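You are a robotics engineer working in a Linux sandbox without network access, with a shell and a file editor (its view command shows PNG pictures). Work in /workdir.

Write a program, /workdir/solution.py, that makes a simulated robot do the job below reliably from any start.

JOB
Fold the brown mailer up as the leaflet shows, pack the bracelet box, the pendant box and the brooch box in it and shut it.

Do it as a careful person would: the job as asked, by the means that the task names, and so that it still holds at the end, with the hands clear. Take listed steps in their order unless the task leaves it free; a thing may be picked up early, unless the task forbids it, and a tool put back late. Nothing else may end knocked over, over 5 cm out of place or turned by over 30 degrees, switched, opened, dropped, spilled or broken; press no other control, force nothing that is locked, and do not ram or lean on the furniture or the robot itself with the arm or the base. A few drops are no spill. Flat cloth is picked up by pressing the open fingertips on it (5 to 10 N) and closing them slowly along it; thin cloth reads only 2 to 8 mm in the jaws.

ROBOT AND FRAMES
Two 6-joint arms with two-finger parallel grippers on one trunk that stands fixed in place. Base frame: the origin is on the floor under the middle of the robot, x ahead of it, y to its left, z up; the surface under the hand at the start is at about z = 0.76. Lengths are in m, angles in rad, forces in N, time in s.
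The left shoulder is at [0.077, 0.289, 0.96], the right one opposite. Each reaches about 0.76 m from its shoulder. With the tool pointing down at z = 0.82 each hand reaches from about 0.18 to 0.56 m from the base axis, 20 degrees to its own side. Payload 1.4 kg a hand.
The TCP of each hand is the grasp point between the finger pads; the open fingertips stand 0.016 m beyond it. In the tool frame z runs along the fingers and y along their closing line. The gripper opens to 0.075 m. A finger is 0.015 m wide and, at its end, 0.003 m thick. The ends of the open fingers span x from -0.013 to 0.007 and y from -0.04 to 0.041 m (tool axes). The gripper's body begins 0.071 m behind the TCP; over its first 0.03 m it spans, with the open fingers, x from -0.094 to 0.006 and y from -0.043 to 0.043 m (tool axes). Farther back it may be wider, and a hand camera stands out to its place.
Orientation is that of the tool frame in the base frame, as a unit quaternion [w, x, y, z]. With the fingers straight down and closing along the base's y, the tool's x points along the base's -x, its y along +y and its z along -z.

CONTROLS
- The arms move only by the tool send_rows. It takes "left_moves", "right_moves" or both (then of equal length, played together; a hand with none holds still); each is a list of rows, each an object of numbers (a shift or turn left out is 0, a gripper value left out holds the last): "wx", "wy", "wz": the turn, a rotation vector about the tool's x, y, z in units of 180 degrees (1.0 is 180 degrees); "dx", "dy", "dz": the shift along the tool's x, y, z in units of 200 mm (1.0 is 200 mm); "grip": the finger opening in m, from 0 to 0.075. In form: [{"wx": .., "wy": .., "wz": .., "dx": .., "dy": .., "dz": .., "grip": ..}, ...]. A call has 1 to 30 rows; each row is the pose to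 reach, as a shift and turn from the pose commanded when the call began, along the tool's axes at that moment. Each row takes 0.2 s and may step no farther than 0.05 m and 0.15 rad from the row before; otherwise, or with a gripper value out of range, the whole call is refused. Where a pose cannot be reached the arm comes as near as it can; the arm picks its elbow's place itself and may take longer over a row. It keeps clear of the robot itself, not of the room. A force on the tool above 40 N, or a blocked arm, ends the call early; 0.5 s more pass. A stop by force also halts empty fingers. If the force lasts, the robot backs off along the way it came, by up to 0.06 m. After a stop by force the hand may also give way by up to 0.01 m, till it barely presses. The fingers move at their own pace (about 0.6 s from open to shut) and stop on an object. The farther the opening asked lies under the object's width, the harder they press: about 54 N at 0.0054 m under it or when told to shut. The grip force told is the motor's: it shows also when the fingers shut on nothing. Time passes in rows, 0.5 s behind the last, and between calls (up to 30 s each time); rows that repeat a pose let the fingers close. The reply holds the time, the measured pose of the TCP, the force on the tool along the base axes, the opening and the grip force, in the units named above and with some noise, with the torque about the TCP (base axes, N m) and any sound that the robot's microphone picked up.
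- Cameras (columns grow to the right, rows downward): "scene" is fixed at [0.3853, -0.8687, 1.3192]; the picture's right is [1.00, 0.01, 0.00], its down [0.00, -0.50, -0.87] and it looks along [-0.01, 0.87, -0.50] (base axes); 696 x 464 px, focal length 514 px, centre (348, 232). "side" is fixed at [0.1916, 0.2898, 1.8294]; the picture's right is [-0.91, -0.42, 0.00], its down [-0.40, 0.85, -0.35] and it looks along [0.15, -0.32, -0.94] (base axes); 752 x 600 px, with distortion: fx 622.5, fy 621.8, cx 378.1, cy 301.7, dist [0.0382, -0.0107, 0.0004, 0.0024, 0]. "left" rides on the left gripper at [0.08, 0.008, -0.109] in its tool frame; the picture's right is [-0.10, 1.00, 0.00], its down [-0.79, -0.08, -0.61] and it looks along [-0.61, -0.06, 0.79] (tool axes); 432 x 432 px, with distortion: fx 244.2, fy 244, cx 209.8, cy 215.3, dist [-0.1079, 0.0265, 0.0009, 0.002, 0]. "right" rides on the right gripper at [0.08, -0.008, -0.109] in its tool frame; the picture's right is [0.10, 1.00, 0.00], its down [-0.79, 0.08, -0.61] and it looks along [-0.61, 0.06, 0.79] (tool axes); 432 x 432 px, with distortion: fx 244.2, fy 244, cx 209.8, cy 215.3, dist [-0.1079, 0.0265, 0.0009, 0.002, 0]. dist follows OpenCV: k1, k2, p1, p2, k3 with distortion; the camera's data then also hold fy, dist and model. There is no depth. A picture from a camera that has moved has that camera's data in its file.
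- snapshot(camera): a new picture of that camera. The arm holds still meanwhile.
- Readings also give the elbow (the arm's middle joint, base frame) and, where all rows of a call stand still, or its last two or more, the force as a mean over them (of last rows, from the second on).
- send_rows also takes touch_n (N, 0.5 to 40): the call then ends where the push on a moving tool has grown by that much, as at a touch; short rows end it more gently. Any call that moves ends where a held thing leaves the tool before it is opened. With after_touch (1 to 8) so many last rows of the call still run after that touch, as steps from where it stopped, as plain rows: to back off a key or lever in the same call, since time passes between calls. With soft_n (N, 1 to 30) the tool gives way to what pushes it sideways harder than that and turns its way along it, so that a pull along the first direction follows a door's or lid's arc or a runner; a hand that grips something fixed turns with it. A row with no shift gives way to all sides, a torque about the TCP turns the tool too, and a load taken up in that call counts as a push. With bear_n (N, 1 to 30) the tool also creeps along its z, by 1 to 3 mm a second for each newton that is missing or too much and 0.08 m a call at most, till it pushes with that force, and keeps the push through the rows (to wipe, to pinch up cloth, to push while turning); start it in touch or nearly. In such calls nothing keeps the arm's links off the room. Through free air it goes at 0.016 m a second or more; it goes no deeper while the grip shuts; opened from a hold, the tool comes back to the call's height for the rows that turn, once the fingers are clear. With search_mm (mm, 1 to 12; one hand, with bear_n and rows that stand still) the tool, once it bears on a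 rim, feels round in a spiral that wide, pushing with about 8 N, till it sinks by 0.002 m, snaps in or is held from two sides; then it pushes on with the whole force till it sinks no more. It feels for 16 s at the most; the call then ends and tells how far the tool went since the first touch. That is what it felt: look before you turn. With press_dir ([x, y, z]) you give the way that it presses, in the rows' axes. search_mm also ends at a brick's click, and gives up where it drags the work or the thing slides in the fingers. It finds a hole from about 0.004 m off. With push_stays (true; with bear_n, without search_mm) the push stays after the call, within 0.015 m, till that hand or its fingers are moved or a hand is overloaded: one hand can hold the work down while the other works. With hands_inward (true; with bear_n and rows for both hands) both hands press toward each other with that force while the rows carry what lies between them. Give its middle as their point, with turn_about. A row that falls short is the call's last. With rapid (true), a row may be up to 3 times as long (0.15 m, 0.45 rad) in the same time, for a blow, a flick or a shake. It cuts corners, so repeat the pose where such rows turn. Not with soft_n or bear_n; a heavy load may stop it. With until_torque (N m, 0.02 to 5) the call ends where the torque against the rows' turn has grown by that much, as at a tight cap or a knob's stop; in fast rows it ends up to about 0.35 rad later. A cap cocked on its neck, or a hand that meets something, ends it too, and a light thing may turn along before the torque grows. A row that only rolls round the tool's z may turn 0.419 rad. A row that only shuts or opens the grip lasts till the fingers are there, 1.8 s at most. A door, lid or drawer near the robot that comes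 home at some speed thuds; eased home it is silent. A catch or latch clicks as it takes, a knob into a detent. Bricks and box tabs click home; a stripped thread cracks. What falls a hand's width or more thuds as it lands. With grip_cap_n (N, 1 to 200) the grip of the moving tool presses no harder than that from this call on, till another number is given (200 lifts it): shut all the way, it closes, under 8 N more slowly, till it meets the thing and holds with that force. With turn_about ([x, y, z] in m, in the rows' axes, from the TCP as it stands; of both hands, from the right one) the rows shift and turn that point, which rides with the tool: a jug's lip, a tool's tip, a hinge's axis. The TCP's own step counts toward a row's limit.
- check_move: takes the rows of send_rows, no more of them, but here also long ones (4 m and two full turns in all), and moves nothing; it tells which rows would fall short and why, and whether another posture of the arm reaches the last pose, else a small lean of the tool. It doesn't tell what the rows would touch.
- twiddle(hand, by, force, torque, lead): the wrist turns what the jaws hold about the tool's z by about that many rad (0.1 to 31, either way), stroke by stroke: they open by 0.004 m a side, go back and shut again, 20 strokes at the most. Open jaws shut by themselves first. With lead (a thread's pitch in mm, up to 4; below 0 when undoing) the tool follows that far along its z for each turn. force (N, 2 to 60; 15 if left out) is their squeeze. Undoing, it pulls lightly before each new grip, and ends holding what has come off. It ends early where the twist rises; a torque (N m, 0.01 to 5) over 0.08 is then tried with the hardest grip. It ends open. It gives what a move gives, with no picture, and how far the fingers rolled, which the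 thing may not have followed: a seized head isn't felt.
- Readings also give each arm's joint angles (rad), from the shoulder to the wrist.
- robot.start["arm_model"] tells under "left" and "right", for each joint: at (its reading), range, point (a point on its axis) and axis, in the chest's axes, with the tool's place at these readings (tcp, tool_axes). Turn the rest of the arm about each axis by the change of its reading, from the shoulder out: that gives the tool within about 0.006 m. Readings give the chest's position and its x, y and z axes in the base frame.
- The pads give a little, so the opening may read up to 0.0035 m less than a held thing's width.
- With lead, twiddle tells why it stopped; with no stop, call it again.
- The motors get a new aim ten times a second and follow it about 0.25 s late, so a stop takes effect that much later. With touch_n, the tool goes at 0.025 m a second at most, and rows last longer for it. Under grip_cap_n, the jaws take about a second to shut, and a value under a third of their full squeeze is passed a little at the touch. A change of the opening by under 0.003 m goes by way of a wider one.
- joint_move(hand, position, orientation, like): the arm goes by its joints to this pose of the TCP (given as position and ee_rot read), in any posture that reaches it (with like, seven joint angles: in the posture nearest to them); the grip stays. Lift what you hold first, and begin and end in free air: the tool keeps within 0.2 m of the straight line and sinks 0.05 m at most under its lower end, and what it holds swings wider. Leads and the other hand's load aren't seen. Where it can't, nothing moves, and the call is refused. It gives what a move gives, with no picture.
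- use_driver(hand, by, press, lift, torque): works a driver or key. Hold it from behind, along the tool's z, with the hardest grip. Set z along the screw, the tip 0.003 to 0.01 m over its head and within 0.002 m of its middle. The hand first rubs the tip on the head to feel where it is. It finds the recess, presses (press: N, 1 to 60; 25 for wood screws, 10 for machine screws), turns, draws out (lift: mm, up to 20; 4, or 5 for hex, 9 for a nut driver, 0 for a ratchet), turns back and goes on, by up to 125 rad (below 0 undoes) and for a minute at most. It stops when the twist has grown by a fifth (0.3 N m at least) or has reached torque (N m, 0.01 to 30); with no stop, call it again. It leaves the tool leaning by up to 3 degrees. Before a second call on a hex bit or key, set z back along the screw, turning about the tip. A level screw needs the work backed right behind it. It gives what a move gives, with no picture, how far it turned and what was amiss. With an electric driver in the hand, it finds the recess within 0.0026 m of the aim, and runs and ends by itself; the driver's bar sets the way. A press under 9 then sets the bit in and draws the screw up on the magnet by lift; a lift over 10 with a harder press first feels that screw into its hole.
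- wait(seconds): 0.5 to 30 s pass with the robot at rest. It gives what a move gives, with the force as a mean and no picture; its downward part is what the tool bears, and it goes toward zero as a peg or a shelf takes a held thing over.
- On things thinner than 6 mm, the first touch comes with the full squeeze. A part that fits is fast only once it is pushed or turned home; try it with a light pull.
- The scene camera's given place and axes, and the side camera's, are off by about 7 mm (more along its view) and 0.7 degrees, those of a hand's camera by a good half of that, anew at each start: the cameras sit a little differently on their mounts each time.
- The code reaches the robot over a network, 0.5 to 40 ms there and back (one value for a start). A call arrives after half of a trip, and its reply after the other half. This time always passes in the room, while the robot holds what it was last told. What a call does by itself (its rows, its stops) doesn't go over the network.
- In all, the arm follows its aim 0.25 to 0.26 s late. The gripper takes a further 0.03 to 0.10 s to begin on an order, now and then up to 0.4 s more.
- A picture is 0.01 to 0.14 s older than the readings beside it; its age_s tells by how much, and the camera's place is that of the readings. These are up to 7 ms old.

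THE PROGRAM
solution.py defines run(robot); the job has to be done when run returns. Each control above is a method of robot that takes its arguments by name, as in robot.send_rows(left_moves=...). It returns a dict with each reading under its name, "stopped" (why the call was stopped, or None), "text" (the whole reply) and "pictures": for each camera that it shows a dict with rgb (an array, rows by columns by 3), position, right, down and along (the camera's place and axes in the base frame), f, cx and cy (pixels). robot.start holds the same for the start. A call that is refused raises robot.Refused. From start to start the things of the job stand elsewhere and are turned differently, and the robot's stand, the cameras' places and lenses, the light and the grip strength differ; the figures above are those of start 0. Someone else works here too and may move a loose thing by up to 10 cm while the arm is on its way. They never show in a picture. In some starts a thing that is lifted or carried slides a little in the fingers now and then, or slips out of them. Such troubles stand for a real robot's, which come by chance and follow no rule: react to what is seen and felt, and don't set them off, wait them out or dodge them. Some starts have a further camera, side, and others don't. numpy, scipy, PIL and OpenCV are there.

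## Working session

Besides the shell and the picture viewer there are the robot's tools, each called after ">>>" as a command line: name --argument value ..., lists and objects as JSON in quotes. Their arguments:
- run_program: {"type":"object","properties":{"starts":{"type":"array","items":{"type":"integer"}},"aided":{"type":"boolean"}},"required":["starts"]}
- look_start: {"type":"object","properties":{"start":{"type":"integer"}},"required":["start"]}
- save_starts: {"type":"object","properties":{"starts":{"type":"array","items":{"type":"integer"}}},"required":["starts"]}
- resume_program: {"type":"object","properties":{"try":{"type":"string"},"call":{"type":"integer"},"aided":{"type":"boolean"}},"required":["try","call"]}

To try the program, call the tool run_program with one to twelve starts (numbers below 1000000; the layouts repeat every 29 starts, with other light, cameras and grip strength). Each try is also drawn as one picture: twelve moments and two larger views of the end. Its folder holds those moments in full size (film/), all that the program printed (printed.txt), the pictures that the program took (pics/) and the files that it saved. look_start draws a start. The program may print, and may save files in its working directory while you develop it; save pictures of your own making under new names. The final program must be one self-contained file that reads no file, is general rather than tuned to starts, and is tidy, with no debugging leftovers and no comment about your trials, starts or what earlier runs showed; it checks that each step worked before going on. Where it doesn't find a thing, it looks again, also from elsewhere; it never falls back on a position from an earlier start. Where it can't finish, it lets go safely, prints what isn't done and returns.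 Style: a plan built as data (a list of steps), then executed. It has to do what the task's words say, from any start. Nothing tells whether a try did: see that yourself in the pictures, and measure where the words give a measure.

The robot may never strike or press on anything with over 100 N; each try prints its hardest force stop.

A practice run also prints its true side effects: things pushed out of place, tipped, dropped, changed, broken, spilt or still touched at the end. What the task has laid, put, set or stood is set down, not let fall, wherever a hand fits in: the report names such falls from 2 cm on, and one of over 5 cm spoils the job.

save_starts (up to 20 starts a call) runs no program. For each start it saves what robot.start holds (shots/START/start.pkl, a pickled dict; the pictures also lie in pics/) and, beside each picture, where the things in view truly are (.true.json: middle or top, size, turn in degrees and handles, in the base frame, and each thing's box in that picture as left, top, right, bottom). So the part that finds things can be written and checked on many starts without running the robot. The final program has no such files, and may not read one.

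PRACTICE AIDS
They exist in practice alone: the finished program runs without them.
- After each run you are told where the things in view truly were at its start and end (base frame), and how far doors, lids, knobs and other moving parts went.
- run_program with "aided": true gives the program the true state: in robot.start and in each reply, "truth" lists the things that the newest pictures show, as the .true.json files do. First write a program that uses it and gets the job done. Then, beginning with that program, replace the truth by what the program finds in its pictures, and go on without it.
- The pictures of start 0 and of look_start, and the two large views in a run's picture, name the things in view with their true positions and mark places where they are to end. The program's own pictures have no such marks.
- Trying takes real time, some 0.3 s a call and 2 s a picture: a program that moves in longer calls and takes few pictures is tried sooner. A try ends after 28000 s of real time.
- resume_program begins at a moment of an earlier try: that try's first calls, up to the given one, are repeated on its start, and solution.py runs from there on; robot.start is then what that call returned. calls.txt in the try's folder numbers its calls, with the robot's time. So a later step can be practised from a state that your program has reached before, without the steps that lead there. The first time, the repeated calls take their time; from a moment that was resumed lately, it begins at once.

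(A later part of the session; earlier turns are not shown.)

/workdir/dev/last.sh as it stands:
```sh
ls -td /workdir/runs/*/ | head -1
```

```bash
cd /workdir; cat src/a_geom.py src/b_card.py
```

```text
"""Folds the brown mailer, packs the three jewellery boxes in it and shuts it.

Lengths are in mm, forces in N, joint angles in rad and all other angles in degrees.
The mailer's frame has its origin under the middle of its floor, X towards the lid and Y to the left.
"""
import itertools
from dataclasses import dataclass, field, replace

import cv2
import numpy as np
from scipy.optimize import least_squares
from scipy.spatial.transform import Rotation

TABLE = 760.0
SIGN = {"left": 1, "right": -1}
OTHER = {"left": "right", "right": "left"}
EX, EY, EZ = np.eye(3)


class Failed(Exception):
    """A step could not be done."""


# ---------------------------------------------------------------- geometry

def rot(vector):
    vector = np.array(vector, float)
    return Rotation.from_rotvec(vector.reshape(-1, 3)).as_matrix().reshape(vector.shape + (3,))


def turn(axis, degrees):
    return rot(np.radians(degrees)[..., None] * axis)


def rotvec(R):
    return Rotation.from_matrix(R.reshape(-1, 3, 3)).as_rotvec().reshape(R.shape[:-1])


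def spin(R, vector):
    return np.einsum("...ab,...b->...a", R[..., :3, :3], vector)


def pose(R=np.eye(3), p=(0, 0, 0)):
    T = np.zeros(np.broadcast_shapes(np.shape(R)[:-2], np.shape(p)[:-1]) + (4, 4))
    T[..., :3, :3], T[..., :3, 3], T[..., 3, 3] = R, p, 1
    return T


def inv(T):
    R = np.swapaxes(T[..., :3, :3], -1, -2)
    return pose(R, -spin(R, T[..., :3, 3]))


def put(T, points):
    return spin(T, points) + T[..., :3, 3]


def about(axis, point, degrees):
    R = turn(axis, degrees)
    return pose(R, point - spin(R, point))


def nudge(six):
    return pose(rot(six[:3]), six[3:6])


def placed(x, y, heading):
    return pose(turn(EZ, heading), (x, y, TABLE))


def norm(vectors):
    return np.linalg.norm(vectors, axis=-1)


def unit(vectors):
    return vectors / np.maximum(norm(vectors), 1e-9)[..., None]


def box_distance(points, low, high):
    beyond = np.maximum(np.subtract(low, points), np.subtract(points, high))
    return norm(np.maximum(beyond, 0)) + np.minimum(beyond.max(-1), 0)


# ---------------------------------------------------------------- the arms

JOINT_POINTS = np.array([[0, 0, 0], [20, 0, 0], [20, 0, 264], [265, 0, 324], [339, 0, 324], [339, 0, 324.0]])
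JOINT_AXES = np.array([EZ, EY, EY, EY, EZ, EX])
JOINT_LOW = np.array([-2.58, -1.535, -1.535, -1.535, -1.535, -2.059])
JOINT_HIGH = np.array([2.58, 2.059, 1.483, 1.535, 1.535, 2.059])
JOINT_STIFFNESS = np.array([250, 330, 330, 33, 17, 17.0])  # N m / rad
TCP_AT_ZERO = pose([[0, 0, 1], [0, 1, 0], [-1, 0, 0]], (505.3, 0, 280))
LINK_MASSES = [(1, 1.47, (20, 0, 130)), (2, 0.98, (140, 0, 318)), (3, 0.47, (320, 0, 378)),
               (4, 0.40, (375, 0, 328)), (5, 0.70, (420, 0, 324))]
DOWN = np.diag([-1.0, 1, -1])
TIP = np.array([3, 0, 16.0])
WIDE = 75.0

# How a real arm differs from its readings: joint offsets, camera mount, arm mount, sag under load.
TRIM_MEAN = np.r_[0, .012, 0, 0, 0, 0, [0] * 6, 0, -.024, 0, 0, 0, -3, 0, .0008, .0005, .008, .015, 0]
TRIM_SPREAD = np.r_[.01, .012, .01, .05, .03, .05, [.005] * 3, [4] * 3, .004, .01, 0, 15, 5, 4,
                    0, .0003, .0003, .004, .002, 0]

# Balls (x, y, z, radius) that cover one shut finger, the rest of the hand and the arm's links.
FINGER_BALLS = np.array([(3, 1, 13, 3), (2, 1.5, 1, 3.5), (-5, 1.5, 0, 3.5), (2, 2, -14, 4), (-13, 2, -15, 4),
                         (0, 4, -30, 6), (-19, 4, -31, 6), (-2, 7, -45, 8), (-26, 6, -46, 8),
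                         (-4, 10, -62, 10), (-36, 9, -62, 10), (-4, 10, -80, 11)])
HAND_BALLS = np.array([(x, y, -84, 13) for x in (-7, -44, -81) for y in (-30, 0, 30)]
                      + [(-44, 0, z, 34) for z in (-122, -165)]
                      + [(86, 0, -120, 18), (52, 0, -126, 9), (18, 0, -126, 10)], float)
LINK_BALLS = [(3, (339, 0, 390), 38), (3, (300, 0, 355), 38), (3, (265, 0, 324), 40),
              (2, (205, 0, 324), 30), (2, (150, 0, 324), 30), (2, (95, 0, 324), 32), (2, (25, 0, 280), 50)]
BALL_RADII = np.r_[np.repeat(FINGER_BALLS[:, 3], 2), HAND_BALLS[:, 3], [b[2] for b in LINK_BALLS]]
FINGER_ENDS, FINGERS = 10, 2 * len(FINGER_BALLS)


class Arm:
    """One arm: its kinematics, its calibration and what it was last told."""

    def __init__(self, side):
        self.side = side
        self.base = np.array([60, 300 * SIGN[side], 960.0])
        self.trim = TRIM_MEAN.copy()
        self.aim = None
        self.gap = WIDE

    def links(self, q):
        steps = about(JOINT_AXES, JOINT_POINTS, np.degrees(q))
        frames = [pose(p=self.base)]
        for j in range(6):
            frames.append(frames[-1] @ steps[..., j, :, :])
        return np.stack(frames[1:], -3)

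    def fk(self, q):
        return self.links(q)[..., 5, :, :] @ TCP_AT_ZERO

    def ik(self, T):
        """Joint angles for a TCP pose; beyond the arm's length the elbow comes out past its limit."""
        x, y, z = (T[..., :3, i] for i in range(3))
        wrist = T[..., :3, 3] - 166.3 * z - 44 * x - self.base
        swing = np.arctan2(wrist[..., 1], wrist[..., 0])
        c, s = np.cos(swing), np.sin(swing)
        bend = np.arcsin(np.clip(c * z[..., 1] - s * z[..., 0], -1, 1))
        pitch = np.arctan2(-c * z[..., 0] - s * z[..., 1], -z[..., 2]) + np.pi / 2
        out = np.hypot(wrist[..., 0], wrist[..., 1]) - 20 - 74 * np.cos(pitch)
        up = wrist[..., 2] + 74 * np.sin(pitch)
        a, b, d = 264, np.hypot(245, 60), np.hypot(out, up)
        shoulder = np.arctan2(out, up) - np.arccos(np.clip((a * a + d * d - b * b) / (2 * a * d), -1, 1))
        elbow = np.arctan2(245, -60) - np.arccos(np.clip((a * a + b * b - d * d) / (2 * a * b), -1, 1))
        elbow = elbow - 0.1 * np.clip(d - (a + b - 2), 0, 5)
        before = rot(swing[..., None] * EZ) @ rot(pitch[..., None] * EY) @ rot(bend[..., None] * EZ)
        across = spin(np.swapaxes(before, -1, -2), y)
        roll = np.arctan2(across[..., 2], across[..., 1])
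        return np.stack([swing, shoulder, elbow, pitch - shoulder - elbow, bend, roll], -1)

    @staticmethod
    def torques(frames, point, force):
        lever = point[..., None, :] - put(frames, JOINT_POINTS)
        return (np.cross(spin(frames, JOINT_AXES), lever) * np.asarray(force)[..., None, :]).sum(-1) / 1000

    def weight(self, frames):
        return sum(self.torques(frames, put(frames[..., k, :, :], centre), -9.81 * mass * EZ) * (np.arange(6) <= k)
                   for k, mass, centre in LINK_MASSES)

    def mount(self, trim):
        return pose(p=self.base) @ nudge(trim[12:18]) @ pose(p=-self.base)

    def true(self, q, trim=None):
        """Where the unloaded TCP really is at these motor angles."""
        trim = self.trim if trim is None else trim
        return self.mount(trim) @ self.fk(q + trim[:6] + trim[18:] * self.weight(self.links(q)))

    def motor(self, T, force=(0, 0, 0)):
        """Motor angles that bring the real TCP to T while the fingertips push with that force."""
        q = self.ik(inv(self.mount(self.trim)) @ T)
        frames = self.links(q)
        load = self.torques(frames, put(T, TIP), force)
        return q - self.trim[:6] - self.trim[18:] * (self.weight(frames) - load) + load / JOINT_STIFFNESS

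    def balls(self, T, gap):
        both = np.tile([1, -1], len(FINGER_BALLS))
        local = np.zeros(np.shape(gap) + (FINGERS + len(HAND_BALLS), 3))
        local[...] = np.r_[np.repeat(FINGER_BALLS[:, :3], 2, 0), HAND_BALLS[:, :3]]
        local[..., :FINGERS, 1] = (local[..., :FINGERS, 1] + np.asarray(gap)[..., None] / 2) * both
        frames = self.links(self.ik(T))[..., [b[0] for b in LINK_BALLS], :, :]
        return np.concatenate([put(T[..., None, :, :], local), put(frames, [b[1] for b in LINK_BALLS])], -2)


def joint_room(q):
    return np.minimum(q - JOINT_LOW, JOINT_HIGH - q).min(-1)


# ---------------------------------------------------------------- the mailer

CARD = 2.8


@dataclass
class Panel:
    """A flat piece of the blank; `out` points away from its crease, which lies `crease` from the origin."""
    parent: str
    out: np.ndarray
    crease: float
    outline: np.ndarray

    def __post_init__(self):
        corners = np.array(self.outline, float)
        if cv2.contourArea(corners.astype("f"), oriented=True) < 0:
            corners = corners[::-1]
        self.outline = np.c_[corners, np.full(len(corners), CARD / 2)]
        self.normals = unit(np.cross(np.roll(self.outline, -1, 0) - self.outline, EZ))
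        self.offsets = (self.normals * self.outline).sum(1)
        self.axis = np.cross(self.out, EZ)
        self.pivot = self.out * self.crease + EZ * CARD / 2
        self.length = (self.outline @ self.out).max() - self.crease

    def fold(self, degrees):
        return about(self.axis, self.pivot, degrees)

    def point(self, radius, along):
        """A point of the flat blank, `radius` from the crease and at the coordinate `along` beside it."""
        return self.pivot + self.out * np.asarray(radius, float)[..., None] + np.abs(self.axis) * along

    def outside(self, points):
        return (points @ self.normals.T - self.offsets).max(-1)


def cut_panels():
    def both_sides(half):
        return half + [(x, -y) for x, y in half[::-1]]

    def both_ends(half):
        return half + [(-x, y) for x, y in half[::-1]]

    panels = {
        "floor": Panel(None, EX, 0, both_sides([(-66.5, 108.3), (66.5, 108.3)])),
        "front wall": Panel("floor", -EX, 66.5, both_sides([(-137.3, 105), (-66.5, 105)])),
        "back wall": Panel("floor", EX, 66.5, both_sides([(66.5, 105), (137.2, 105)])),
        "lid": Panel("back wall", EX, 137.2, both_sides([(137.2, 96.5), (267, 96.5)])),
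        "tuck flap": Panel("lid", EX, 267, both_sides([(267, 92), (311, 92), (321, 89), (328, 82), (331, 72)])),
    }
    ear = np.array([(69, 105), (135.8, 105), (133.5, 141), (120, 166.5), (70, 166.5)])
    wing = [(140, 96.5), (146, 116), (158, 133), (175, 147), (196, 158.5), (239, 158.5), (260, 96.5)]
    for side, s in SIGN.items():
        for name, parent, crease, outline in (
                ("front ear", "front wall", 105, ear * (-1, 1)),
                ("back ear", "back wall", 105, ear),
                ("outer wall", "floor", 108.3, both_ends([(67.7, 108.3), (67.7, 179.3)])),
                ("wall top", f"{side} outer wall", 179.3, both_ends([(64, 179.3), (64, 186.1)])),
                ("inner wall", f"{side} wall top", 186.1, both_ends([(64, 186.1), (60.7, 254.5)])),
                ("lid wing", "lid", 96.5, wing)):
            panels[f"{side} {name}"] = Panel(parent, EY * s, crease, np.multiply(outline, (1, s)))
    return panels


PANELS = cut_panels()


def panel_frames(angles):
    """For each panel, the pose that takes points of the flat blank to the folded mailer."""
    frames = {None: np.eye(4)}
    for name, panel in PANELS.items():
        frames[name] = frames[panel.parent] @ panel.fold(angles.get(name, 0.0))
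    return frames


def card_distance(points, angles, skip=()):
    """Distance from points (..., moments, balls, 3) to the card; an angle may differ from moment to moment."""
    nearest = np.inf
    frames = panel_frames(angles)
    for name, panel in PANELS.items():
        if name not in skip:
            back = inv(frames[name])
            local = points @ np.swapaxes(back[..., :3, :3], -1, -2) + back[..., None, :3, 3]
            nearest = np.minimum(nearest, np.hypot(np.maximum(panel.outside(local), 0), local[..., 2] - CARD / 2))
    return nearest - CARD / 2
```

```bash
cd /workdir; cat src/d_motion.py
```

```text
# ---------------------------------------------------------------- moving without bumping into things

ROW_TIME = 0.2
ROBOT_BODY = [((-150, -470, 800), (165, 470, 858)), ((-40, -40, 850), (40, 40, 1600)),
              ((10, 250, 850), (125, 350, 1000)), ((10, -350, 850), (125, -250, 1000))]
BOX_SIZES = {"bracelet box": (150, 42, 19), "pendant box": (80, 54, 19), "brooch box": (54, 54, 19)}


def tight(room, least, plenty):
    """0 where there is plenty of room, 1 where there is just enough, and more below that."""
    return np.maximum((plenty - room) / (plenty - least), 0) ** 2


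def choices(*ranges):
    return np.array(list(itertools.product(*ranges)), float).T


def pointing(roll, lean, towards):
    """Tool axes: fingers down, rolled, and with the wrist leaning towards that compass direction."""
    return turn(spin(turn(EZ, towards), EY), lean) @ turn(EZ, roll) @ DOWN


def tip_at(R, point, tip=TIP):
    return pose(R, point - spin(R, tip))


@dataclass
class Stroke:
    """The ways in which a hand could make one movement; poses and forces are in the mailer's frame."""
    side: str
    poses: np.ndarray  # ways x moments x 4 x 4
    cost: np.ndarray
    gaps: np.ndarray = 0.0
    forces: np.ndarray = 0.0
    angles: dict = field(default_factory=dict)
    touches: tuple = ()

    def __post_init__(self):
        moments = self.poses.shape[-3]
        self.gaps = np.broadcast_to(self.gaps, moments).astype(float)
        self.forces = np.broadcast_to(self.forces, (moments, 3)).astype(float)

    def way(self, index):
        return replace(self, poses=self.poses[index], cost=self.cost[index])


class Rig:
    """The two arms and what is known about the things around them."""

    def __init__(self, robot):
        self.robot = robot
        self.reply = robot.start
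        self.arms = {side: Arm(side) for side in SIGN}
        self.random = np.random.default_rng(0)
        self.place = None
        self.angles = {name: 0.0 for name in PANELS if name != "floor"}
        self.boxes = {}
        self.carried = {}
        for side in SIGN:
            self.take_readings_as_aim(side)

    @property
    def frame(self):
        return placed(*self.place)

    def read_pose(self, side):
        w, x, y, z = self.reply[f"{side}_ee_rot"]
        return pose(Rotation.from_quat([x, y, z, w]).as_matrix(), np.multiply(self.reply[f"{side}_position"], 1000))

    def read_joints(self, side):
        return self.arms[side].ik(self.read_pose(side))

    def read_force(self, side):
        """The push of that hand on its work, in the mailer's axes."""
        return -spin(inv(self.frame), self.reply.get(f"{side}_mean force", self.reply[f"{side}_force"]))

    def read_gap(self, side):
        return self.reply[f"{side}_opening"] * 1000

    def hand(self, side):
        """Where that hand is, in the mailer's frame."""
        return inv(self.frame) @ self.arms[side].true(self.read_joints(side))

    def take_readings_as_aim(self, side):
        arm = self.arms[side]
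        arm.aim, arm.force = self.read_pose(side), np.zeros(3)
        arm.pose = arm.true(self.read_joints(side))

    def wait(self, seconds):
        self.reply = self.robot.wait(seconds=seconds)

    def play(self, tracks, rest=0, **options):
        """Sends rows of motor angles and finger gaps for one or both arms."""
        count = max(len(q) for q, _ in tracks.values())
        order = np.minimum(np.arange(count + rest), count - 1)
        for part in np.array_split(order, -(-len(order) // 30)):
            moves = {}
            for side, (q, gaps) in tracks.items():
                arm = self.arms[side]
                aims = arm.fk(np.clip(q[part], JOINT_LOW + .004, JOINT_HIGH - .004))
                steps = inv(arm.aim) @ aims
                rows = np.c_[rotvec(steps[:, :3, :3]) / np.pi, steps[:, :3, 3] / 200, np.clip(gaps[part] / 1000, 0, .075)]
                moves[f"{side}_moves"] = [dict(zip(("wx", "wy", "wz", "dx", "dy", "dz", "grip"), row))
                                          for row in rows.tolist()]
                arm.aim, arm.gap = aims[-1], gaps[part[-1]]
            try:
                self.reply = self.robot.send_rows(**moves, **options)
                trouble = self.reply["stopped"] or next((v for k, v in self.reply.items() if "out of reach" in k), None)
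            except self.robot.Refused as refusal:
                trouble = str(refusal)
            if trouble:
                for side in tracks:
                    self.settle(side)
                raise Failed(f"the arm was stopped: {trouble}")

    def settle(self, side):
        """Makes the arm's aim the place where it is, after a move was cut short."""
        try:
            self.reply = self.robot.joint_move(hand=side, position=list(self.reply[f"{side}_position"]),
                                               orientation=list(self.reply[f"{side}_ee_rot"]))
        except self.robot.Refused:
            pass
        self.take_readings_as_aim(side)

    def glide(self, goals, speed=60, rest=0, **options):
        """Moves hands in step through (poses, gaps, forces) given in the mailer's frame."""
        keys, spans = {}, 1e-3
        for side, (poses, gaps, forces) in goals.items():
            arm = self.arms[side]
            poses = np.concatenate([[arm.pose], self.frame @ np.reshape(poses, (-1, 4, 4))])
            gaps = np.r_[arm.gap, np.broadcast_to(arm.gap if gaps is None else gaps, len(poses) - 1)]
            forces = np.r_[[arm.force], np.broadcast_to(spin(self.frame, forces), (len(poses) - 1, 3))]
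            aims = arm.fk(arm.motor(poses, forces))
            steps = inv(aims[:-1]) @ aims[1:]
            spans = np.maximum(spans, np.max([norm(steps[:, :3, 3]) / speed, norm(rotvec(steps[:, :3, :3])) / .55,
                                              np.abs(np.diff(gaps)) / 60], 0))
            keys[side] = poses, gaps, forces
        times = np.r_[0, np.cumsum(spans)]
        at = np.interp(np.linspace(0, times[-1], int(times[-1] / ROW_TIME) + 2)[1:], times, np.arange(len(times)))
        i = np.minimum(at.astype(int), len(spans) - 1)
        share = (at - i)[:, None]
        tracks = {}
        for side, (poses, gaps, forces) in keys.items():
            arm = self.arms[side]
            steps = inv(poses[i]) @ poses[i + 1]
            dense = poses[i] @ pose(rot(rotvec(steps[:, :3, :3]) * share), steps[:, :3, 3] * share)
            tracks[side] = (arm.motor(dense, forces[i] + (forces[i + 1] - forces[i]) * share),
                            np.interp(at, np.arange(len(gaps)), gaps))
            arm.pose, arm.force = poses[-1], forces[-1]
        self.play(tracks, rest, **options)

    def move(self, side, poses, gaps=None, forces=(0, 0, 0), **options):
        self.glide({side: (poses, gaps, forces)}, **options)

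    def follow(self, stroke, part, **options):
        self.move(stroke.side, stroke.poses[part], stroke.gaps[part], stroke.forces[part], **options)

    def grip(self, side, gap, **options):
        arm = self.arms[side]
        self.play({side: (arm.ik(arm.aim)[None], np.array([gap], float))}, rest=3, **options)

    def crowding(self, side, poses, gaps, angles=None, touches=(), spare=0):
        """How cramped a hand is at each of its poses (base frame), and the balls that cover its arm there."""
        balls = self.arms[side].balls(poses, gaps)
        local = put(inv(self.frame), balls)
        angles = {**self.angles, **(angles or {})}
        body = np.min([box_distance(balls, *box) for box in ROBOT_BODY], 0)
        loose = np.concatenate([card_distance(local[..., :FINGERS, :], angles, touches),
                                card_distance(local[..., FINGERS:, :], angles)], -1)
        for name, where in self.boxes.items():
            if name not in touches:
                half = np.divide(BOX_SIZES[name], 2)
                loose = np.minimum(loose, box_distance(put(inv(where), balls), -half, half))
        low = local[..., 2] - BALL_RADII
        if "table" in touches:
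            low = low[..., FINGER_ENDS:]
        return (tight((body - BALL_RADII).min(-1), 16, 26) + tight(low.min(-1), 3, 8 + spare)
                + tight((loose - BALL_RADII).min(-1), 2, 8 + spare)), balls

    @staticmethod
    def elbowing(balls, others):
        square = ((balls ** 2).sum(-1)[..., :, None] + (others ** 2).sum(-1)[..., None, :]
                  - 2 * balls @ np.swapaxes(others, -1, -2))
        apart = np.sqrt(np.maximum(square, 0)) - BALL_RADII[:, None] - BALL_RADII
        return tight(apart.min((-1, -2)), 18, 35)

    def rate(self, stroke, keep=60):
        """The best ways of a stroke: their numbers, how cramped they are and the balls that they sweep."""
        moments = stroke.poses.shape[1]
        some = np.unique(np.linspace(0, moments - 1, min(moments, 14)).round().astype(int))
        poses = self.frame @ stroke.poses[:, some]
        q = self.arms[stroke.side].motor(poses, spin(self.frame, stroke.forces[some]))
        strain = tight(joint_room(q).min(1), .02, .14)
        ways = np.argsort(stroke.cost + strain)[:8 * keep]
        angles = {name: a[some] if np.size(a) == moments > 1 else a for name, a in stroke.angles.items()}
        crowding, balls = self.crowding(stroke.side, poses[ways], stroke.gaps[some], angles, stroke.touches)
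        cramp = strain[ways] + crowding.max(1)
        best = np.argsort(stroke.cost[ways] + cramp)[:keep]
        return ways[best], cramp[best], balls[best]

    def choose(self, first, *others, limit=4.0):
        """Picks a way for a stroke of one hand and for the strokes that the other hand makes meanwhile."""
        ways, cramp, balls = self.rate(first)
        total, picks = first.cost[ways] + cramp, []
        for stroke in others:
            its_ways, its_cramp, its_balls = self.rate(stroke, 30)
            pair = its_cramp + np.array([self.elbowing(its_balls, b).max(1) for b in balls])
            best = (pair + stroke.cost[its_ways]).argmin(1)
            pair = pair[np.arange(len(ways)), best]
            total, cramp = total + pair + stroke.cost[its_ways[best]], np.maximum(cramp, pair)
            picks.append(its_ways[best])
        best = total.argmin()
        self.cramp = cramp[best], total[best]
        if cramp[best] > limit:
            raise Failed("there is no room for the hands")
        return [first.way(ways[best])] + [stroke.way(pick[best]) for stroke, pick in zip(others, picks)]

    def travel(self, side, goal, gap):
        """Takes a hand through free air to a pose in the mailer's frame, round whatever is in the way."""
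        arm, other = self.arms[side], self.arms[OTHER[side]]
        goal = self.frame @ goal
        low, high = JOINT_LOW + .01, JOINT_HIGH - .01
        start, end = arm.ik(arm.aim), np.clip(arm.motor(goal), low, high)
        others = other.balls(other.pose, other.gap)

        def route(bows, share):
            waves = np.sin(np.pi * share[:, None] * np.arange(1, 5))
            return np.clip(start + (end - start) * share[:, None] + waves @ bows, low, high)

        def opening(share):
            return np.interp(share, (.25, .75), (arm.gap, gap))

        share = np.linspace(0, 1, 26)
        bows, spread = np.zeros((4, 6)), np.array([.25, .25, .25, .3, .3, .2]) / np.arange(1, 5)[:, None]
        for attempt in range(24):
            tries = bows + self.random.normal(size=(24, 4, 6)) * spread * np.linspace(0, 1, 24)[:, None, None] ** 2
            q = route(tries if attempt else tries[:1], share)
            poses = arm.true(q)
            cramp, balls = self.crowding(side, poses, opening(share), spare=16)
            cramp += self.elbowing(balls, others) + self.load_crowding(side, poses) + tight(joint_room(q), 0, .05)
            cramp = np.sqrt(cramp)
            excused = np.maximum(cramp[:, :1] - 6 * share, cramp[:, -1:] - 6 * share[::-1])
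            worst = np.maximum(cramp - np.maximum(excused, 0), 0)
            best = (worst.max(1) + worst.mean(1) + .2 * norm(np.diff(q, axis=1)).sum(1)).argmin()
            bows = tries[best]
            if worst[best].max() < .15 + .03 * attempt:
                break
        if worst[best].max() > 1:
            raise Failed(f"there is no free way for the {side} hand")
        share = np.linspace(0, 1, 200)
        q = route(bows, share)
        steps = inv(arm.fk(q[:-1])) @ arm.fk(q[1:])
        spans = np.max([norm(steps[:, :3, 3]) / 220, norm(rotvec(steps[:, :3, :3])) / .68,
                        np.abs(np.diff(q, axis=0)).max(1) / .9], 0)
        times = np.r_[0, np.cumsum(spans + 1e-3)]
        share = np.interp(np.linspace(0, times[-1], int(times[-1] / ROW_TIME) + 2)[1:], times, share)
        arm.pose, arm.force = goal, np.zeros(3)
        self.play({side: (route(bows, share), opening(share))})

    def load_crowding(self, side, poses):
        """How near a carried box comes to the card, the table and the robot."""
        if side not in self.carried:
            return 0
        name, held = self.carried[side]
        corners = choices((-.5, -.25, 0, .25, .5), (-.5, .5), (-.5,)).T * BOX_SIZES[name]
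        points = put((poses @ held)[..., None, :, :], corners)
        room = np.min([card_distance(put(inv(self.frame), points), self.angles), points[..., 2] - TABLE - 20,
                       box_distance(points, *ROBOT_BODY[0])], 0)
        return tight(room.min(-1), 8, 30)

    def begin(self, stroke):
        self.travel(stroke.side, stroke.poses[0], stroke.gaps[0])

    def feel_down(self, side, target, depth=6):
        """Lowers the fingertips until they bear on something; gives how far above the target that was, or None."""
        self.move(side, pose(p=6 * EZ) @ target, rest=3)
        idle = np.clip(self.read_force(side)[2], -1, 1)
        for height in np.arange(3, -depth, -1.25):
            self.move(side, pose(p=height * EZ) @ target, rest=2)
            push = idle - self.read_force(side)[2]
            self.note('feel', side, pose(p=height * EZ) @ target)
            if push > 2.2:
                return self.hand(side)[2, 3] - target[2, 3] + .14 * push
        return None

    def press(self, hold, force):
        """Sets the fingertips on the card and presses it to the table."""
        side, target = hold.side, hold.poses[0]
        self.travel(side, target @ pose(p=-35 * EZ), hold.gaps[0])
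        height = self.feel_down(side, target, 14)
        if height is None:
            raise Failed(f"the {side} hand does not feel the card")
        hold.poses = pose(p=height * EZ) @ hold.poses
        hold.forces[0] = -.6 * force * EZ
        for _ in range(4):
            self.follow(hold, 0, rest=3)
            self.note('press', side, target)
            missing = -force * EZ - self.read_force(side)
            if abs(missing[2]) < 2 and norm(missing[:2]) < 1.5:
                break
            hold.forces[0] += np.clip(.8 * missing, -8, 8)

    def let_go(self, hold):
        self.move(hold.side, hold.poses[0], rest=1)
        self.move(hold.side, [pose(p=6 * EZ) @ hold.poses[0], hold.poses[0] @ pose(p=-35 * EZ)])
```

```bash
cd /workdir; cat src/e_strokes.py src/f_job.py dev/harness.py
```

```text
# ---------------------------------------------------------------- movements that fold card

YIELD = 0.8  # N mm of moment that bend one mm of crease


def compass(vector):
    return np.degrees(np.arctan2(vector[1], vector[0]))


def holding(side, spots, *strokes, on="floor"):
    """Shut fingertips standing on the card, clear of all that the other hand's strokes swing about."""
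    spot, roll, lean, towards = choices(range(len(spots)), range(-135, 181, 45), (0, 15, 28, 40, 50, 58), range(0, 360, 20))
    wanted = (lean > 0) | (towards == 0)
    spot, roll, lean, towards = spot[wanted].astype(int), roll[wanted], lean[wanted], towards[wanted]
    points = np.c_[np.array(spots)[spot], CARD + 2.5 * np.sin(np.radians(lean))]
    names = {name for stroke in strokes for name in stroke.angles}
    swings = {name: np.concatenate([np.resize(s.angles.get(name, 0.0), len(s.gaps)) for s in strokes]) for name in names}
    return Stroke(side, tip_at(pointing(roll, lean, towards), points)[:, None], (lean / 70) ** 2 + .1 * spot,
                  angles=swings, touches=(on, "table"))


def prying(side, name, radius, alongs, push, top, touches):
    """One open finger's pad pushes on a flat panel's cut edge and carries it up by friction."""
    panel, gap = PANELS[name], 40
    along, flip, tilt, slant = choices(alongs, (0, 180), (8,), range(-40, 41, 10))
    R = turn(panel.out, slant) @ turn(panel.axis, -tilt) @ turn(EZ, compass(panel.axis) + flip) @ DOWN
    pad = TIP + np.sign(R[:, :, 1] @ panel.out)[:, None] * EY * gap / 2
    swing = np.r_[0, 0, 0, np.linspace(0, top, 9), top, top]
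    reach = radius + np.r_[7, 7, -3, [-3] * 9, 4, 25]
    fold = panel.fold(swing)
    points = put(fold, panel.point(reach, along[:, None, None]))
    points[..., 2] += 3 * np.abs(np.sin(np.radians(slant)))[:, None] - CARD / 2
    points[:, 0, 2] += 35
    forces = -spin(fold, panel.out) * np.r_[0, 0, .2, [1] * 9, 0, 0][:, None] * push
    forces[2:4, 2] -= (1.5, 3.5)
    return Stroke(side, tip_at(turn(panel.axis, .25 * swing) @ R[:, None], points, pad[:, None]),
                  (slant / 50) ** 2 + np.abs(along - alongs[0]) / 200, gap, forces, {name: swing}, (*touches, "table"))


def sweeping(side, name, angles, radius, along, span, leans, directions, touches, entry):
    """Shut fingertips push on a panel's outer face and swing it through a span of angles."""
    panel = PANELS[name]
    base = panel_frames(angles)[panel.parent]
    roll, lean, towards = choices(range(-150, 181, 30), leans, directions)
    swing = np.r_[span[0], np.linspace(*span, 13)]
    fold = base @ panel.fold(swing)
    points = put(fold, panel.point(radius, along) - 3 * EZ)
    points[:, 2] = np.maximum(points[:, 2], 4)
    points[0] += entry
    forces = spin(fold, EZ) * YIELD * np.ptp(panel.outline @ panel.axis) / radius * np.r_[0, 0, [1] * 12][:, None]
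    R = pointing(roll, lean, towards)
    blunt = np.maximum(R[:, :, 0] @ unit(np.array(entry, float)), 0)
    cost = ((lean - leans[0]) / 30) ** 2 + ((towards - directions[0]) / 70) ** 2 + blunt ** 2
    return Stroke(side, tip_at(R[:, None], points), cost, 0, forces, {name: swing}, (*touches, "table"))


# ---------------------------------------------------------------- the job

class Job(Rig):
    def note(self, *a): pass

    def pry(self, stroke, hold):
        side = stroke.side
        self.begin(stroke)
        height = self.feel_down(side, stroke.poses[1])
        poses, forces = pose(p=(-3 if height is None else height) * EZ) @ stroke.poses, stroke.forces.copy()
        if height is None:
            forces[:4, 2] = 0
        brace = hold.forces[0] - .4 * forces * (1, 1, 0)
        for part in (slice(1, 4), slice(4, 8), slice(8, 12), slice(12, 14)):
            self.glide({side: (poses[part], None, forces[part]),
                        hold.side: (hold.poses[[0] * len(poses[part])], None, brace[part])}, speed=40, rest=2)
            self.note("pry", side, poses[part][-1])

    def sweep(self, stroke, dwell=6):
        self.begin(stroke)
        self.follow(stroke, slice(1, 2), rest=2)
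        self.note("in", stroke.side, stroke.poses[1])
        self.follow(stroke, slice(2, 7), rest=2)
        self.note("half", stroke.side, stroke.poses[6])
        self.follow(stroke, slice(7, None))
        self.wait(dwell)
        self.note("top", stroke.side, stroke.poses[-1])
        self.move(stroke.side, stroke.poses[:5:-1])
        self.note("back", stroke.side, stroke.poses[6])

    def wing_sweep(self, side, span):
        s = SIGN[side]
        return sweeping(side, "back wall", self.angles, 148, 142 * s, span, (50, 42, 58),
                        np.array([90, 75, 105, 120, 60, 135]) * s, (f"{side} lid wing",), (0, 40 * s, 15))

    def back_wall(self, side="left"):
        s = SIGN[side]
        pry = prying(side, "back wall", 68.5, (122 * s,), 12, 42, (f"{side} back ear", "back wall", f"{side} lid wing"))
        sweep = self.wing_sweep(side, (1, 85))
        hold, pry, sweep = self.choose(holding(OTHER[side], [(x, y * s) for y in (90, 70) for x in (0, -30)], pry, sweep), pry, sweep)
        self.note("plan")
        self.press(hold, 25)
        self.pry(pry, hold)
        self.sweep(sweep, 3)
        self.move(side, pose(p=(0, 40 * s, 0)) @ sweep.poses[6])
        self.let_go(hold)

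    def back_over(self, side="left"):
        s = SIGN[side]
        sweep = self.wing_sweep(side, (30, 140))
        hold, sweep = self.choose(holding(OTHER[side], [(x, -215 * s) for x in (10, -10)], sweep, on=f"{OTHER[side]} inner wall"), sweep)
        self.note("plan")
        self.press(hold, 25)
        self.sweep(sweep)
        self.move(side, pose(p=(0, 40 * s, 0)) @ sweep.poses[5])
        self.let_go(hold)

    def front_wall(self, side="left"):
        s = SIGN[side]
        pry = prying(side, "front wall", 70.8, (25 * s, 45 * s), 13, 42, ("front wall",))
        sweep = sweeping(side, "front wall", self.angles, 56, 50 * s, (1, 140), (35, 25, 45),
                         np.array([150, 170, 130, 110]) * s, ("front wall",), (-30, 0, 15))
        hold, pry, sweep = self.choose(holding(OTHER[side], [(x, y * s) for y in (10, -10, -30) for x in (15, 30)], pry, sweep), pry, sweep)
        self.note("plan")
        self.press(hold, 25)
        self.pry(pry, hold)
        self.sweep(sweep)
        self.let_go(hold)

    def park(self):
        for side, s in SIGN.items():
            self.travel(side, inv(self.frame) @ pose(DOWN, (270, 400 * s if s > 0 else -250, 980)), WIDE)


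import sys,pickle,time,traceback,os
import sol
from sol import *
np.set_printoptions(precision=1,suppress=True,linewidth=200)
CEN={'floor':(0,0),'front wall':(-101.8,0),'back wall':(102.2,0),'lid':(202.2,0)}
for sd,s in SIGN.items():
    for k,v in {'front ear':(-100.8,135),'back ear':(100.8,135),'outer wall':(0,144),'wall top':(0,182.9),'inner wall':(0,221.2),'lid wing':(203.6,123.8)}.items(): CEN[f'{sd} {k}']=(v[0],v[1]*s)
def short(k): return ''.join(w[0] for w in k.split())
def describe(T):
    z=T[:3,2];lean=np.degrees(np.arccos(-z[2]));tw=compass(-z);R=turn(spin(turn(EZ,tw),EY),-lean)@T[:3,:3]
    return f"r{compass(-R[:,0]):.0f} l{lean:.0f} t{tw:.0f} @{put(T,TIP).round().astype(int)}"
def tdict(r): return {(t['name'].replace('brown mailer ','') if t['name']!='brown mailer' else 'floor'):t for t in r.get('truth') or []}
def tplace(T,ang,guess):
    F=panel_frames(ang);K=[k for k in T if k in CEN]
    if not K: return np.array(guess,float),0
    P=np.array([put(F[k],np.r_[CEN[k],1.4]) for k in K]);Q=np.array([T[k]['centre'] for k in K])*1000
    r=least_squares(lambda x:np.r_[(put(placed(*x),P)-Q).ravel(),(x[2]-guess[2])*.01],guess,loss='soft_l1');return r.x,np.abs(r.fun).max()
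class Spy:
    def __init__(s,robot,n=0):
        s.r=robot;s.start=robot.start;s.Refused=robot.Refused;s.n=n;s.ang={};s.T={};s.take(robot.start)
    def take(s,r):
        if r.get('truth'): s.T=tdict(r);s.ang.update({k:t['now'] for k,t in s.T.items() if 'now' in t})
        for k,v in r.items():
            if 'sound' in k or 'heard' in k: print('   SOUND',s.n,k,v)
    def __getattr__(s,name):
        def f(**k):
            r=getattr(s.r,name)(**k);s.n+=1;s.take(r);return r
        return f
class Dev(Job):
    def __init__(s,robot,resume=None):
        sys.stdout=open('out.txt','w',buffering=1);s.log=[];s.t0=time.time();s.shown={}
        Job.__init__(s,Spy(robot))
        if resume:
            d,n=resume;st=pickle.load(open(f'/workdir/runs/{d}/state{n}.pkl','rb'));s.robot.n=n;s.robot.ang={**st.pop('ang'),**s.robot.ang};s.__dict__.update(st)
    def cheat(s,start):
        X=pickle.load(open('/workdir/dev/models.pkl','rb'))
        for h in SIGN: x=X[start,h].copy();x[9:12]*=1000;x[15:18]*=1000;s.arms[h].trim=x
        x,y,th=np.load('/workdir/dev/poses.npy')[start];s.place=np.array([x*1000,y*1000,np.degrees(th+.002)])
    def save(s,tag=''):
        st={k:v for k,v in s.__dict__.items() if k not in('robot','log','t0','shown')};st['ang']=s.robot.ang
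        pickle.dump(st,open(f'state{s.robot.n}.pkl','wb'));print(f'== state {s.robot.n} {tag} clock {s.reply["clock"]:.0f} real {time.time()-s.t0:.0f}')
    def snap(s,cam,tag=''):
        r=s.robot.snapshot(camera=cam)
        s.log.append(dict(cam=cam,tag=tag,n=s.robot.n,pic=r['pictures'][cam],reply={k:v for k,v in s.reply.items() if k not in('pictures','truth')},truth=s.robot.T,ang=dict(s.robot.ang),place=s.place))
    def truelook(s,cams=('side','scene')):
        for c in cams: s.snap(c,'look')
        s.angles.update(s.robot.ang);s.place,e=tplace(s.robot.T,s.robot.ang,s.place);s.note('look')
    def note(s,tag,side=None,want=None):
        R=s.robot;p,e=tplace(R.T,R.ang,s.place);d=inv(s.frame)@placed(*p);o=f'{R.n} {tag}'
        if side:
            tip=put(s.hand(side),TIP);o+=f' {side[0]} tip{tip} F{s.read_force(side)} gap {s.read_gap(side):.1f}'
            if want is not None: o+=f' lag{tip-put(want,TIP)}'
        ch={short(k):v for k,v in R.ang.items() if abs(v-s.shown.get(k,0))>.7};s.shown.update({k:v for k,v in R.ang.items() if short(k) in ch})
        print(o,' '.join(f'{k}={v}' for k,v in ch.items()),f'off{np.r_[d[:2,3],p[2]-s.place[2]]}'+(f' e{e:.0f}' if e>2 else '')+(f' TILT {R.T["floor"]["tilt"]}' if R.T.get('floor',{}).get('tilt') else ''))
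    def choose(s,*a,**k):
        o=Job.choose(s,*a,**k);print('  plan %.2f %.2f'%s.cramp,' | '.join(x.side[0]+' '+describe(x.poses[min(1,len(x.poses)-1)]) for x in o));return o
    def do(s,f):
        try: f()
        except Exception: traceback.print_exc(file=sys.stdout,limit=-4)
        pickle.dump(s.log,open('log.pkl','wb'))
```

```bash
cd /workdir; grep -v -e ' feel ' -e ' press ' runs/020_start5/out.txt; grep -n "def padlift" -A32 dev/rig0.py; cat dev/show.py dev/dry.py; cat dev/build.sh
```

```text
4 look  off[0. 0. 0.]
  plan 0.00 0.34 r r-45 l28 t-160 @[ 0 90  4] | l r90 l8 t-0 @[122 122   3] | l r-30 l50 t120 @[215 142   4]
4 plan  off[0. 0. 0.]
26 pry l tip[110.9 122.3   0.5] F[-5.9 -0.3 -7. ] gap 40.6 lag[-1.3  0.3 -1.7]  off[ 0.1  0.1 -0. ]
27 pry l tip[ 70.4 123.6  16.7] F[-1.8  0.2  0.4] gap 40.4 lag[-37.3   1.6  -7.2]  off[ 0.   0.2 -0.1]
28 pry l tip[ 59.8 125.6  29.8] F[-1.   0.2  0.2] gap 40.4 lag[-35.4   3.6 -12.7]  off[ 0.   0.2 -0.1]
29 pry l tip[115.2 121.4  62.3] F[ 1.4 -0.   0.2] gap 40.4 lag[-0.8 -0.6  1.1]  off[ 0.1  0.1 -0. ]
31 in l tip[215.1 142.1   4.8] F[-1.8 -0.4 -1. ] gap 0.0 lag[0.6 0.1 0.8]  off[ 0.1  0.1 -0. ]
32 half l tip[186.8 140.8  85.9] F[-1.8 -1.   0.1] gap 0.0 lag[-1.2 -1.2 -0.1]  off[ 0.1  0.1 -0. ]
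34 top l tip[ 79.3 142.1 146.2] F[-0.7 -0.3  0.1] gap 0.0 lag[-3.1  0.1 -2.4]  off[ 0.   0.2 -0.1]
35 back l tip[188.  142.3  87. ] F[1.9 1.1 0.4] gap 0.0 lag[0.  0.3 1.1]  off[ 0.1  0.1 -0. ]
42 look  off[-0. -0. -0.]
== state 42 back_wall clock 71 real 141
  plan 0.00 0.00 l r-0 l0 t-180 @[ 10 215   3] | r r-60 l50 t-90 @[ 196 -142   73]
42 plan  off[-0. -0. -0.]
56 in r tip[ 196.1 -142.2   74.9] F[ 1.9  0.4 -0.2] gap 0.0 lag[-0.1 -0.2  2.1]  off[-0.  -0.2  0. ]
57 half r tip[ 104.  -139.6  146.6] F[-0.2  0.2  0.4] gap 0.0 lag[-1.7  2.4  2.4]  off[-0.  -0.2  0. ]
59 top r tip[ -44.9 -142.2   98.5] F[-0.1  0.2 -0.3] gap 0.0 lag[ 0.  -0.2 -0.3]  off[ 0. -0. -0.]
60 back r tip[ 105.7 -141.8  143.8] F[1.8 0.8 0.6] gap 0.0 lag[ 0.1  0.2 -0.3]  off[-0.  -0.2  0. ]
67 look  off[ 0. -0.  0.]
== state 67 back_over clock 117 real 219
  plan 0.03 0.67 r r45 l28 t-80 @[15 10  4] | l r90 l8 t-180 @[-124   25    3] | l r90 l25 t110 @[-123   50    4]
67 plan  off[ 0. -0.  0.]
89 pry l tip[-112.9   29.4    4.3] F[ 8.9 -0.1  0.3] gap 40.6 lag[1.6 4.4 0.8]  off[-0.  0.  0.]
90 pry l tip[-68.2  27.8  34.7] F[ 0.8 -0.2 -0.3] gap 39.9 lag[41.6  2.8  8.7]  off[-0.   0.1  0. ]
91 pry l tip[-64.2  30.6  46.1] F[ 0.6  0.1 -0.3] gap 39.9 lag[32.7  5.6  0.8]  off[-0.   0.1  0. ]
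92 pry l tip[-116.5   25.    64.2] F[-0.7 -0.2  0.1] gap 39.9 lag[1.2 0.  0.3]  off[-0.   0.1  0. ]
94 in l tip[-127.1   50.     5.9] F[  4.3  -8.5 -14.6] gap 0.0 lag[-4.6 -0.   1.9]  off[-0.   0.1  0. ]
95 half l tip[-90.7  49.8  50.9] F[ 0.1 -0.3  0.4] gap 0.0 lag[ 7.3 -0.2  3. ]  off[-0.   0.1  0. ]
97 top l tip[-22.2  53.7  38.1] F[ 0.5  0.1 -0.2] gap 0.0 lag[ 3.3  3.7 -1.6]  off[0.  0.1 0. ]
98 back l tip[-97.9  51.   47.9] F[-0.2 -0.3  0.6] gap 0.0 lag[0.1 1.  0.1]  off[-0.   0.1  0. ]
104 look  off[ 0. -0.  0.]
== state 104 front_wall clock 181 real 346
131:def padlift(g,h,H,uaz,Ln,az,tilt,f,op=.07,steps=((2,),(4,),(7,),(10,14),(18,22),(26,30)),follow=1,side=1):
132-    u=np.array([np.cos(np.radians(uaz)),np.sin(np.radians(uaz)),0]);H=np.array([*H,0.]);n=np.array([0,0,1.])
133-    o=lambda a:(az,tilt-follow*a,uaz+180)
134-    R=tool(*o(0));sg=np.sign(R[:,1]@u);TIP[1]=sg*op/2 if op else 0;g.grip[h]=op;g.dz[h]=0
135-    def arc(a,r,f=0,fz=0):
136-        d=u*np.cos(np.radians(a))+n*np.sin(np.radians(a));return g.atf(h,H+r*d,o(a),-f*d-n*fz)
137-    print('--',H,az,tilt,f,op)
138-    g.go(h,g.at(h,H+u*(Ln+8)+[0,0,60],*o(0)));g.touch(h,H+u*(Ln+8),o(0),5)
139-    g.mv(h,arc(0,Ln+8),arc(0,Ln-4),hold=1,v=.02);g.tell('near',h)
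140-    g.mv(h,arc(0,Ln-3,f/2,2),arc(0,Ln-3,f,3),hold=1,v=.04);g.tell('push',h);g.snap(h,'push')
141-    for aa in steps:
142-        g.mv(h,*[arc(a,Ln-3,f) for a in aa],v=.05);g.tell('lift',h)
143-    g.snap(h,'lift')
144-    g.mv(h,arc(aa[-1],Ln+15));g.tell('off',h);g.mv(h,g.at(h,H+u*(Ln+15)+[0,0,95],*o(0)));g.tell('away',h);TIP[1]=0
145-def pushfold(g,h,H,uaz,r,o,a0,tops,back=50,wait=0):
146-    u=np.array([np.cos(np.radians(uaz)),np.sin(np.radians(uaz)),0]);H=np.array([*H,1.4]);n=np.array([0,0,1.])
147-    def arc(a,r):
148-        d=u*np.cos(np.radians(a))+n*np.sin(np.radians(a));return g.atf(h,H+r*d,o)
149-    g.grip[h]=0;g.mv(h,arc(a0,r+35),arc(a0,r));last=a0
150-    for top in tops:
151-        g.mv(h,*[arc(a,r) for a in np.linspace(last,top,6)],hold=2);g.tell('fold %d'%top,h)
152-        last=max(a0,top-back)
153-        g.mv(h,*[arc(a,r) for a in np.linspace(top,last,6)],hold=2);g.tell('back',h)
154-    for i in range(wait):
155-        g.r=g.robot.wait(seconds=10);g.n+=1;g.tell('wait',h)
156-    g.mv(h,arc(last,r+35))
157-def pushfold(g,h,H,uaz,r,o,a0,tops):
158-    u=np.array([np.cos(np.radians(uaz)),np.sin(np.radians(uaz)),0]);H=np.array([*H,1.4]);n=np.array([0,0,1.])
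159-    def arc(a,r):
160-        d=u*np.cos(np.radians(a))+n*np.sin(np.radians(a));return g.atf(h,H+r*d,o)
161-    g.grip[h]=0;g.mv(h,arc(a0,r+35))
162-    for top,w in tops:
163-        g.mv(h,*[arc(a,r) for a in np.linspace(a0,top,8)],hold=1,v=.1)
import sys,subprocess
from common import *
def lastdir(): return subprocess.getoutput('sh /workdir/dev/last.sh')
def crop(p,c,half=0.24):
    u,v=proj(p,np.array(c)).astype(int);r=int(half*p['f']/np.linalg.norm(c-p['position']))
    return np.pad(p['rgb'],((400,400),(400,400),(0,0)))[v+400-r:v+400+r,u+400-r:u+400+r]
if __name__=='__main__':
    L=pickle.load(open(lastdir()+'log.pkl','rb'))
    idx=eval(sys.argv[1]) if len(sys.argv)>1 and sys.argv[1] else range(len(L))
    S=int(sys.argv[2]) if len(sys.argv)>2 else 432
    half=float(sys.argv[3]) if len(sys.argv)>3 else .24
    ims=[]
    for i in idx:
        e=L[i];ims.append(e['pic']['rgb'] if e['cam'] in('left','right') else crop(e['pic'],np.r_[e['place'][:2]/1000,.85],half))
    montage(ims,min(len(ims),1750//S),'a.png',[f"{L[i]['n']} {L[i]['tag']}" for i in idx],(S,S))
import sys,time,pickle
from sol import *
np.set_printoptions(precision=2,suppress=True,linewidth=170)
P=np.load('/workdir/dev/poses.npy')
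class Stop(Exception): pass
class Fake:
    Refused=Stop
    def __init__(s): s.start={'left_position':[.3,.3,.98],'right_position':[.3,-.3,.98],'left_ee_rot':[0,0,1,0],'right_ee_rot':[0,0,1,0]}
def describe(T):
    z=T[:3,2];lean=np.degrees(np.arccos(-z[2]));tw=compass(-z);R=turn(spin(turn(EZ,tw),EY),-lean)@T[:3,:3]
    return f"r{compass(-R[:,0]):.0f} l{lean:.0f} t{tw:.0f} @{put(T,TIP).round().astype(int)}"
class Dry(Job):
    def choose(s,*a,**k):
        k['limit']=1e9;s.out=Job.choose(s,*a,**k);raise Stop
def dry(place,fn,*a,angles={},**k):
    j=Dry(Fake());j.place=np.array(place,float);j.angles.update(angles)
    try: getattr(j,fn)(*a,**k)
    except Stop: pass
    return j
def show(place,fn,*a,**k):
    j=dry(place,fn,*a,**k);print(np.round(place),fn,a,np.array(j.cramp),' | '.join(describe(s.poses[min(1,len(s.poses)-1)]) for s in j.out))
def why(j):
    B=[]
    for s in j.out:
        T=j.frame@s.poses;a=j.arms[s.side];q=a.motor(T,spin(j.frame,s.forces));b=a.balls(T,s.gaps);B.append(b);l=put(inv(j.frame),b);an={**j.angles,**s.angles}
        m=np.minimum(q-JOINT_LOW,JOINT_HIGH-q);f=lambda d:(round(float(d.min()),2),*map(int,np.unravel_index(d.argmin(),d.shape)))
        o=[]
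        for n in PANELS:
            d=card_distance(l,an,[k for k in PANELS if k!=n])-BALL_RADII
            if n in s.touches: d[:,:FINGERS]=99
            if d.min()<7: o.append((n,f(d)))
        print('   ',s.side,'joint',f(m),'plate',f(box_distance(b,*ROBOT_BODY[0])-BALL_RADII),'table',f((l[...,2]-BALL_RADII)[:,FINGER_ENDS:]),o,'arm',f(norm(b[:,:,None]-B[0][:,None])-BALL_RADII-BALL_RADII[:,None]) if len(B)>1 else '')
def show(place,fn,*a,**k):
    j=dry(place,fn,*a,**k);print(np.round(place),fn,a,np.array(j.cramp),' | '.join(describe(s.poses[min(1,len(s.poses)-1)]) for s in j.out))
    if j.cramp[0]>.5: why(j)
cat /workdir/src/[a-z]_*.py > /workdir/dev/sol.py
```

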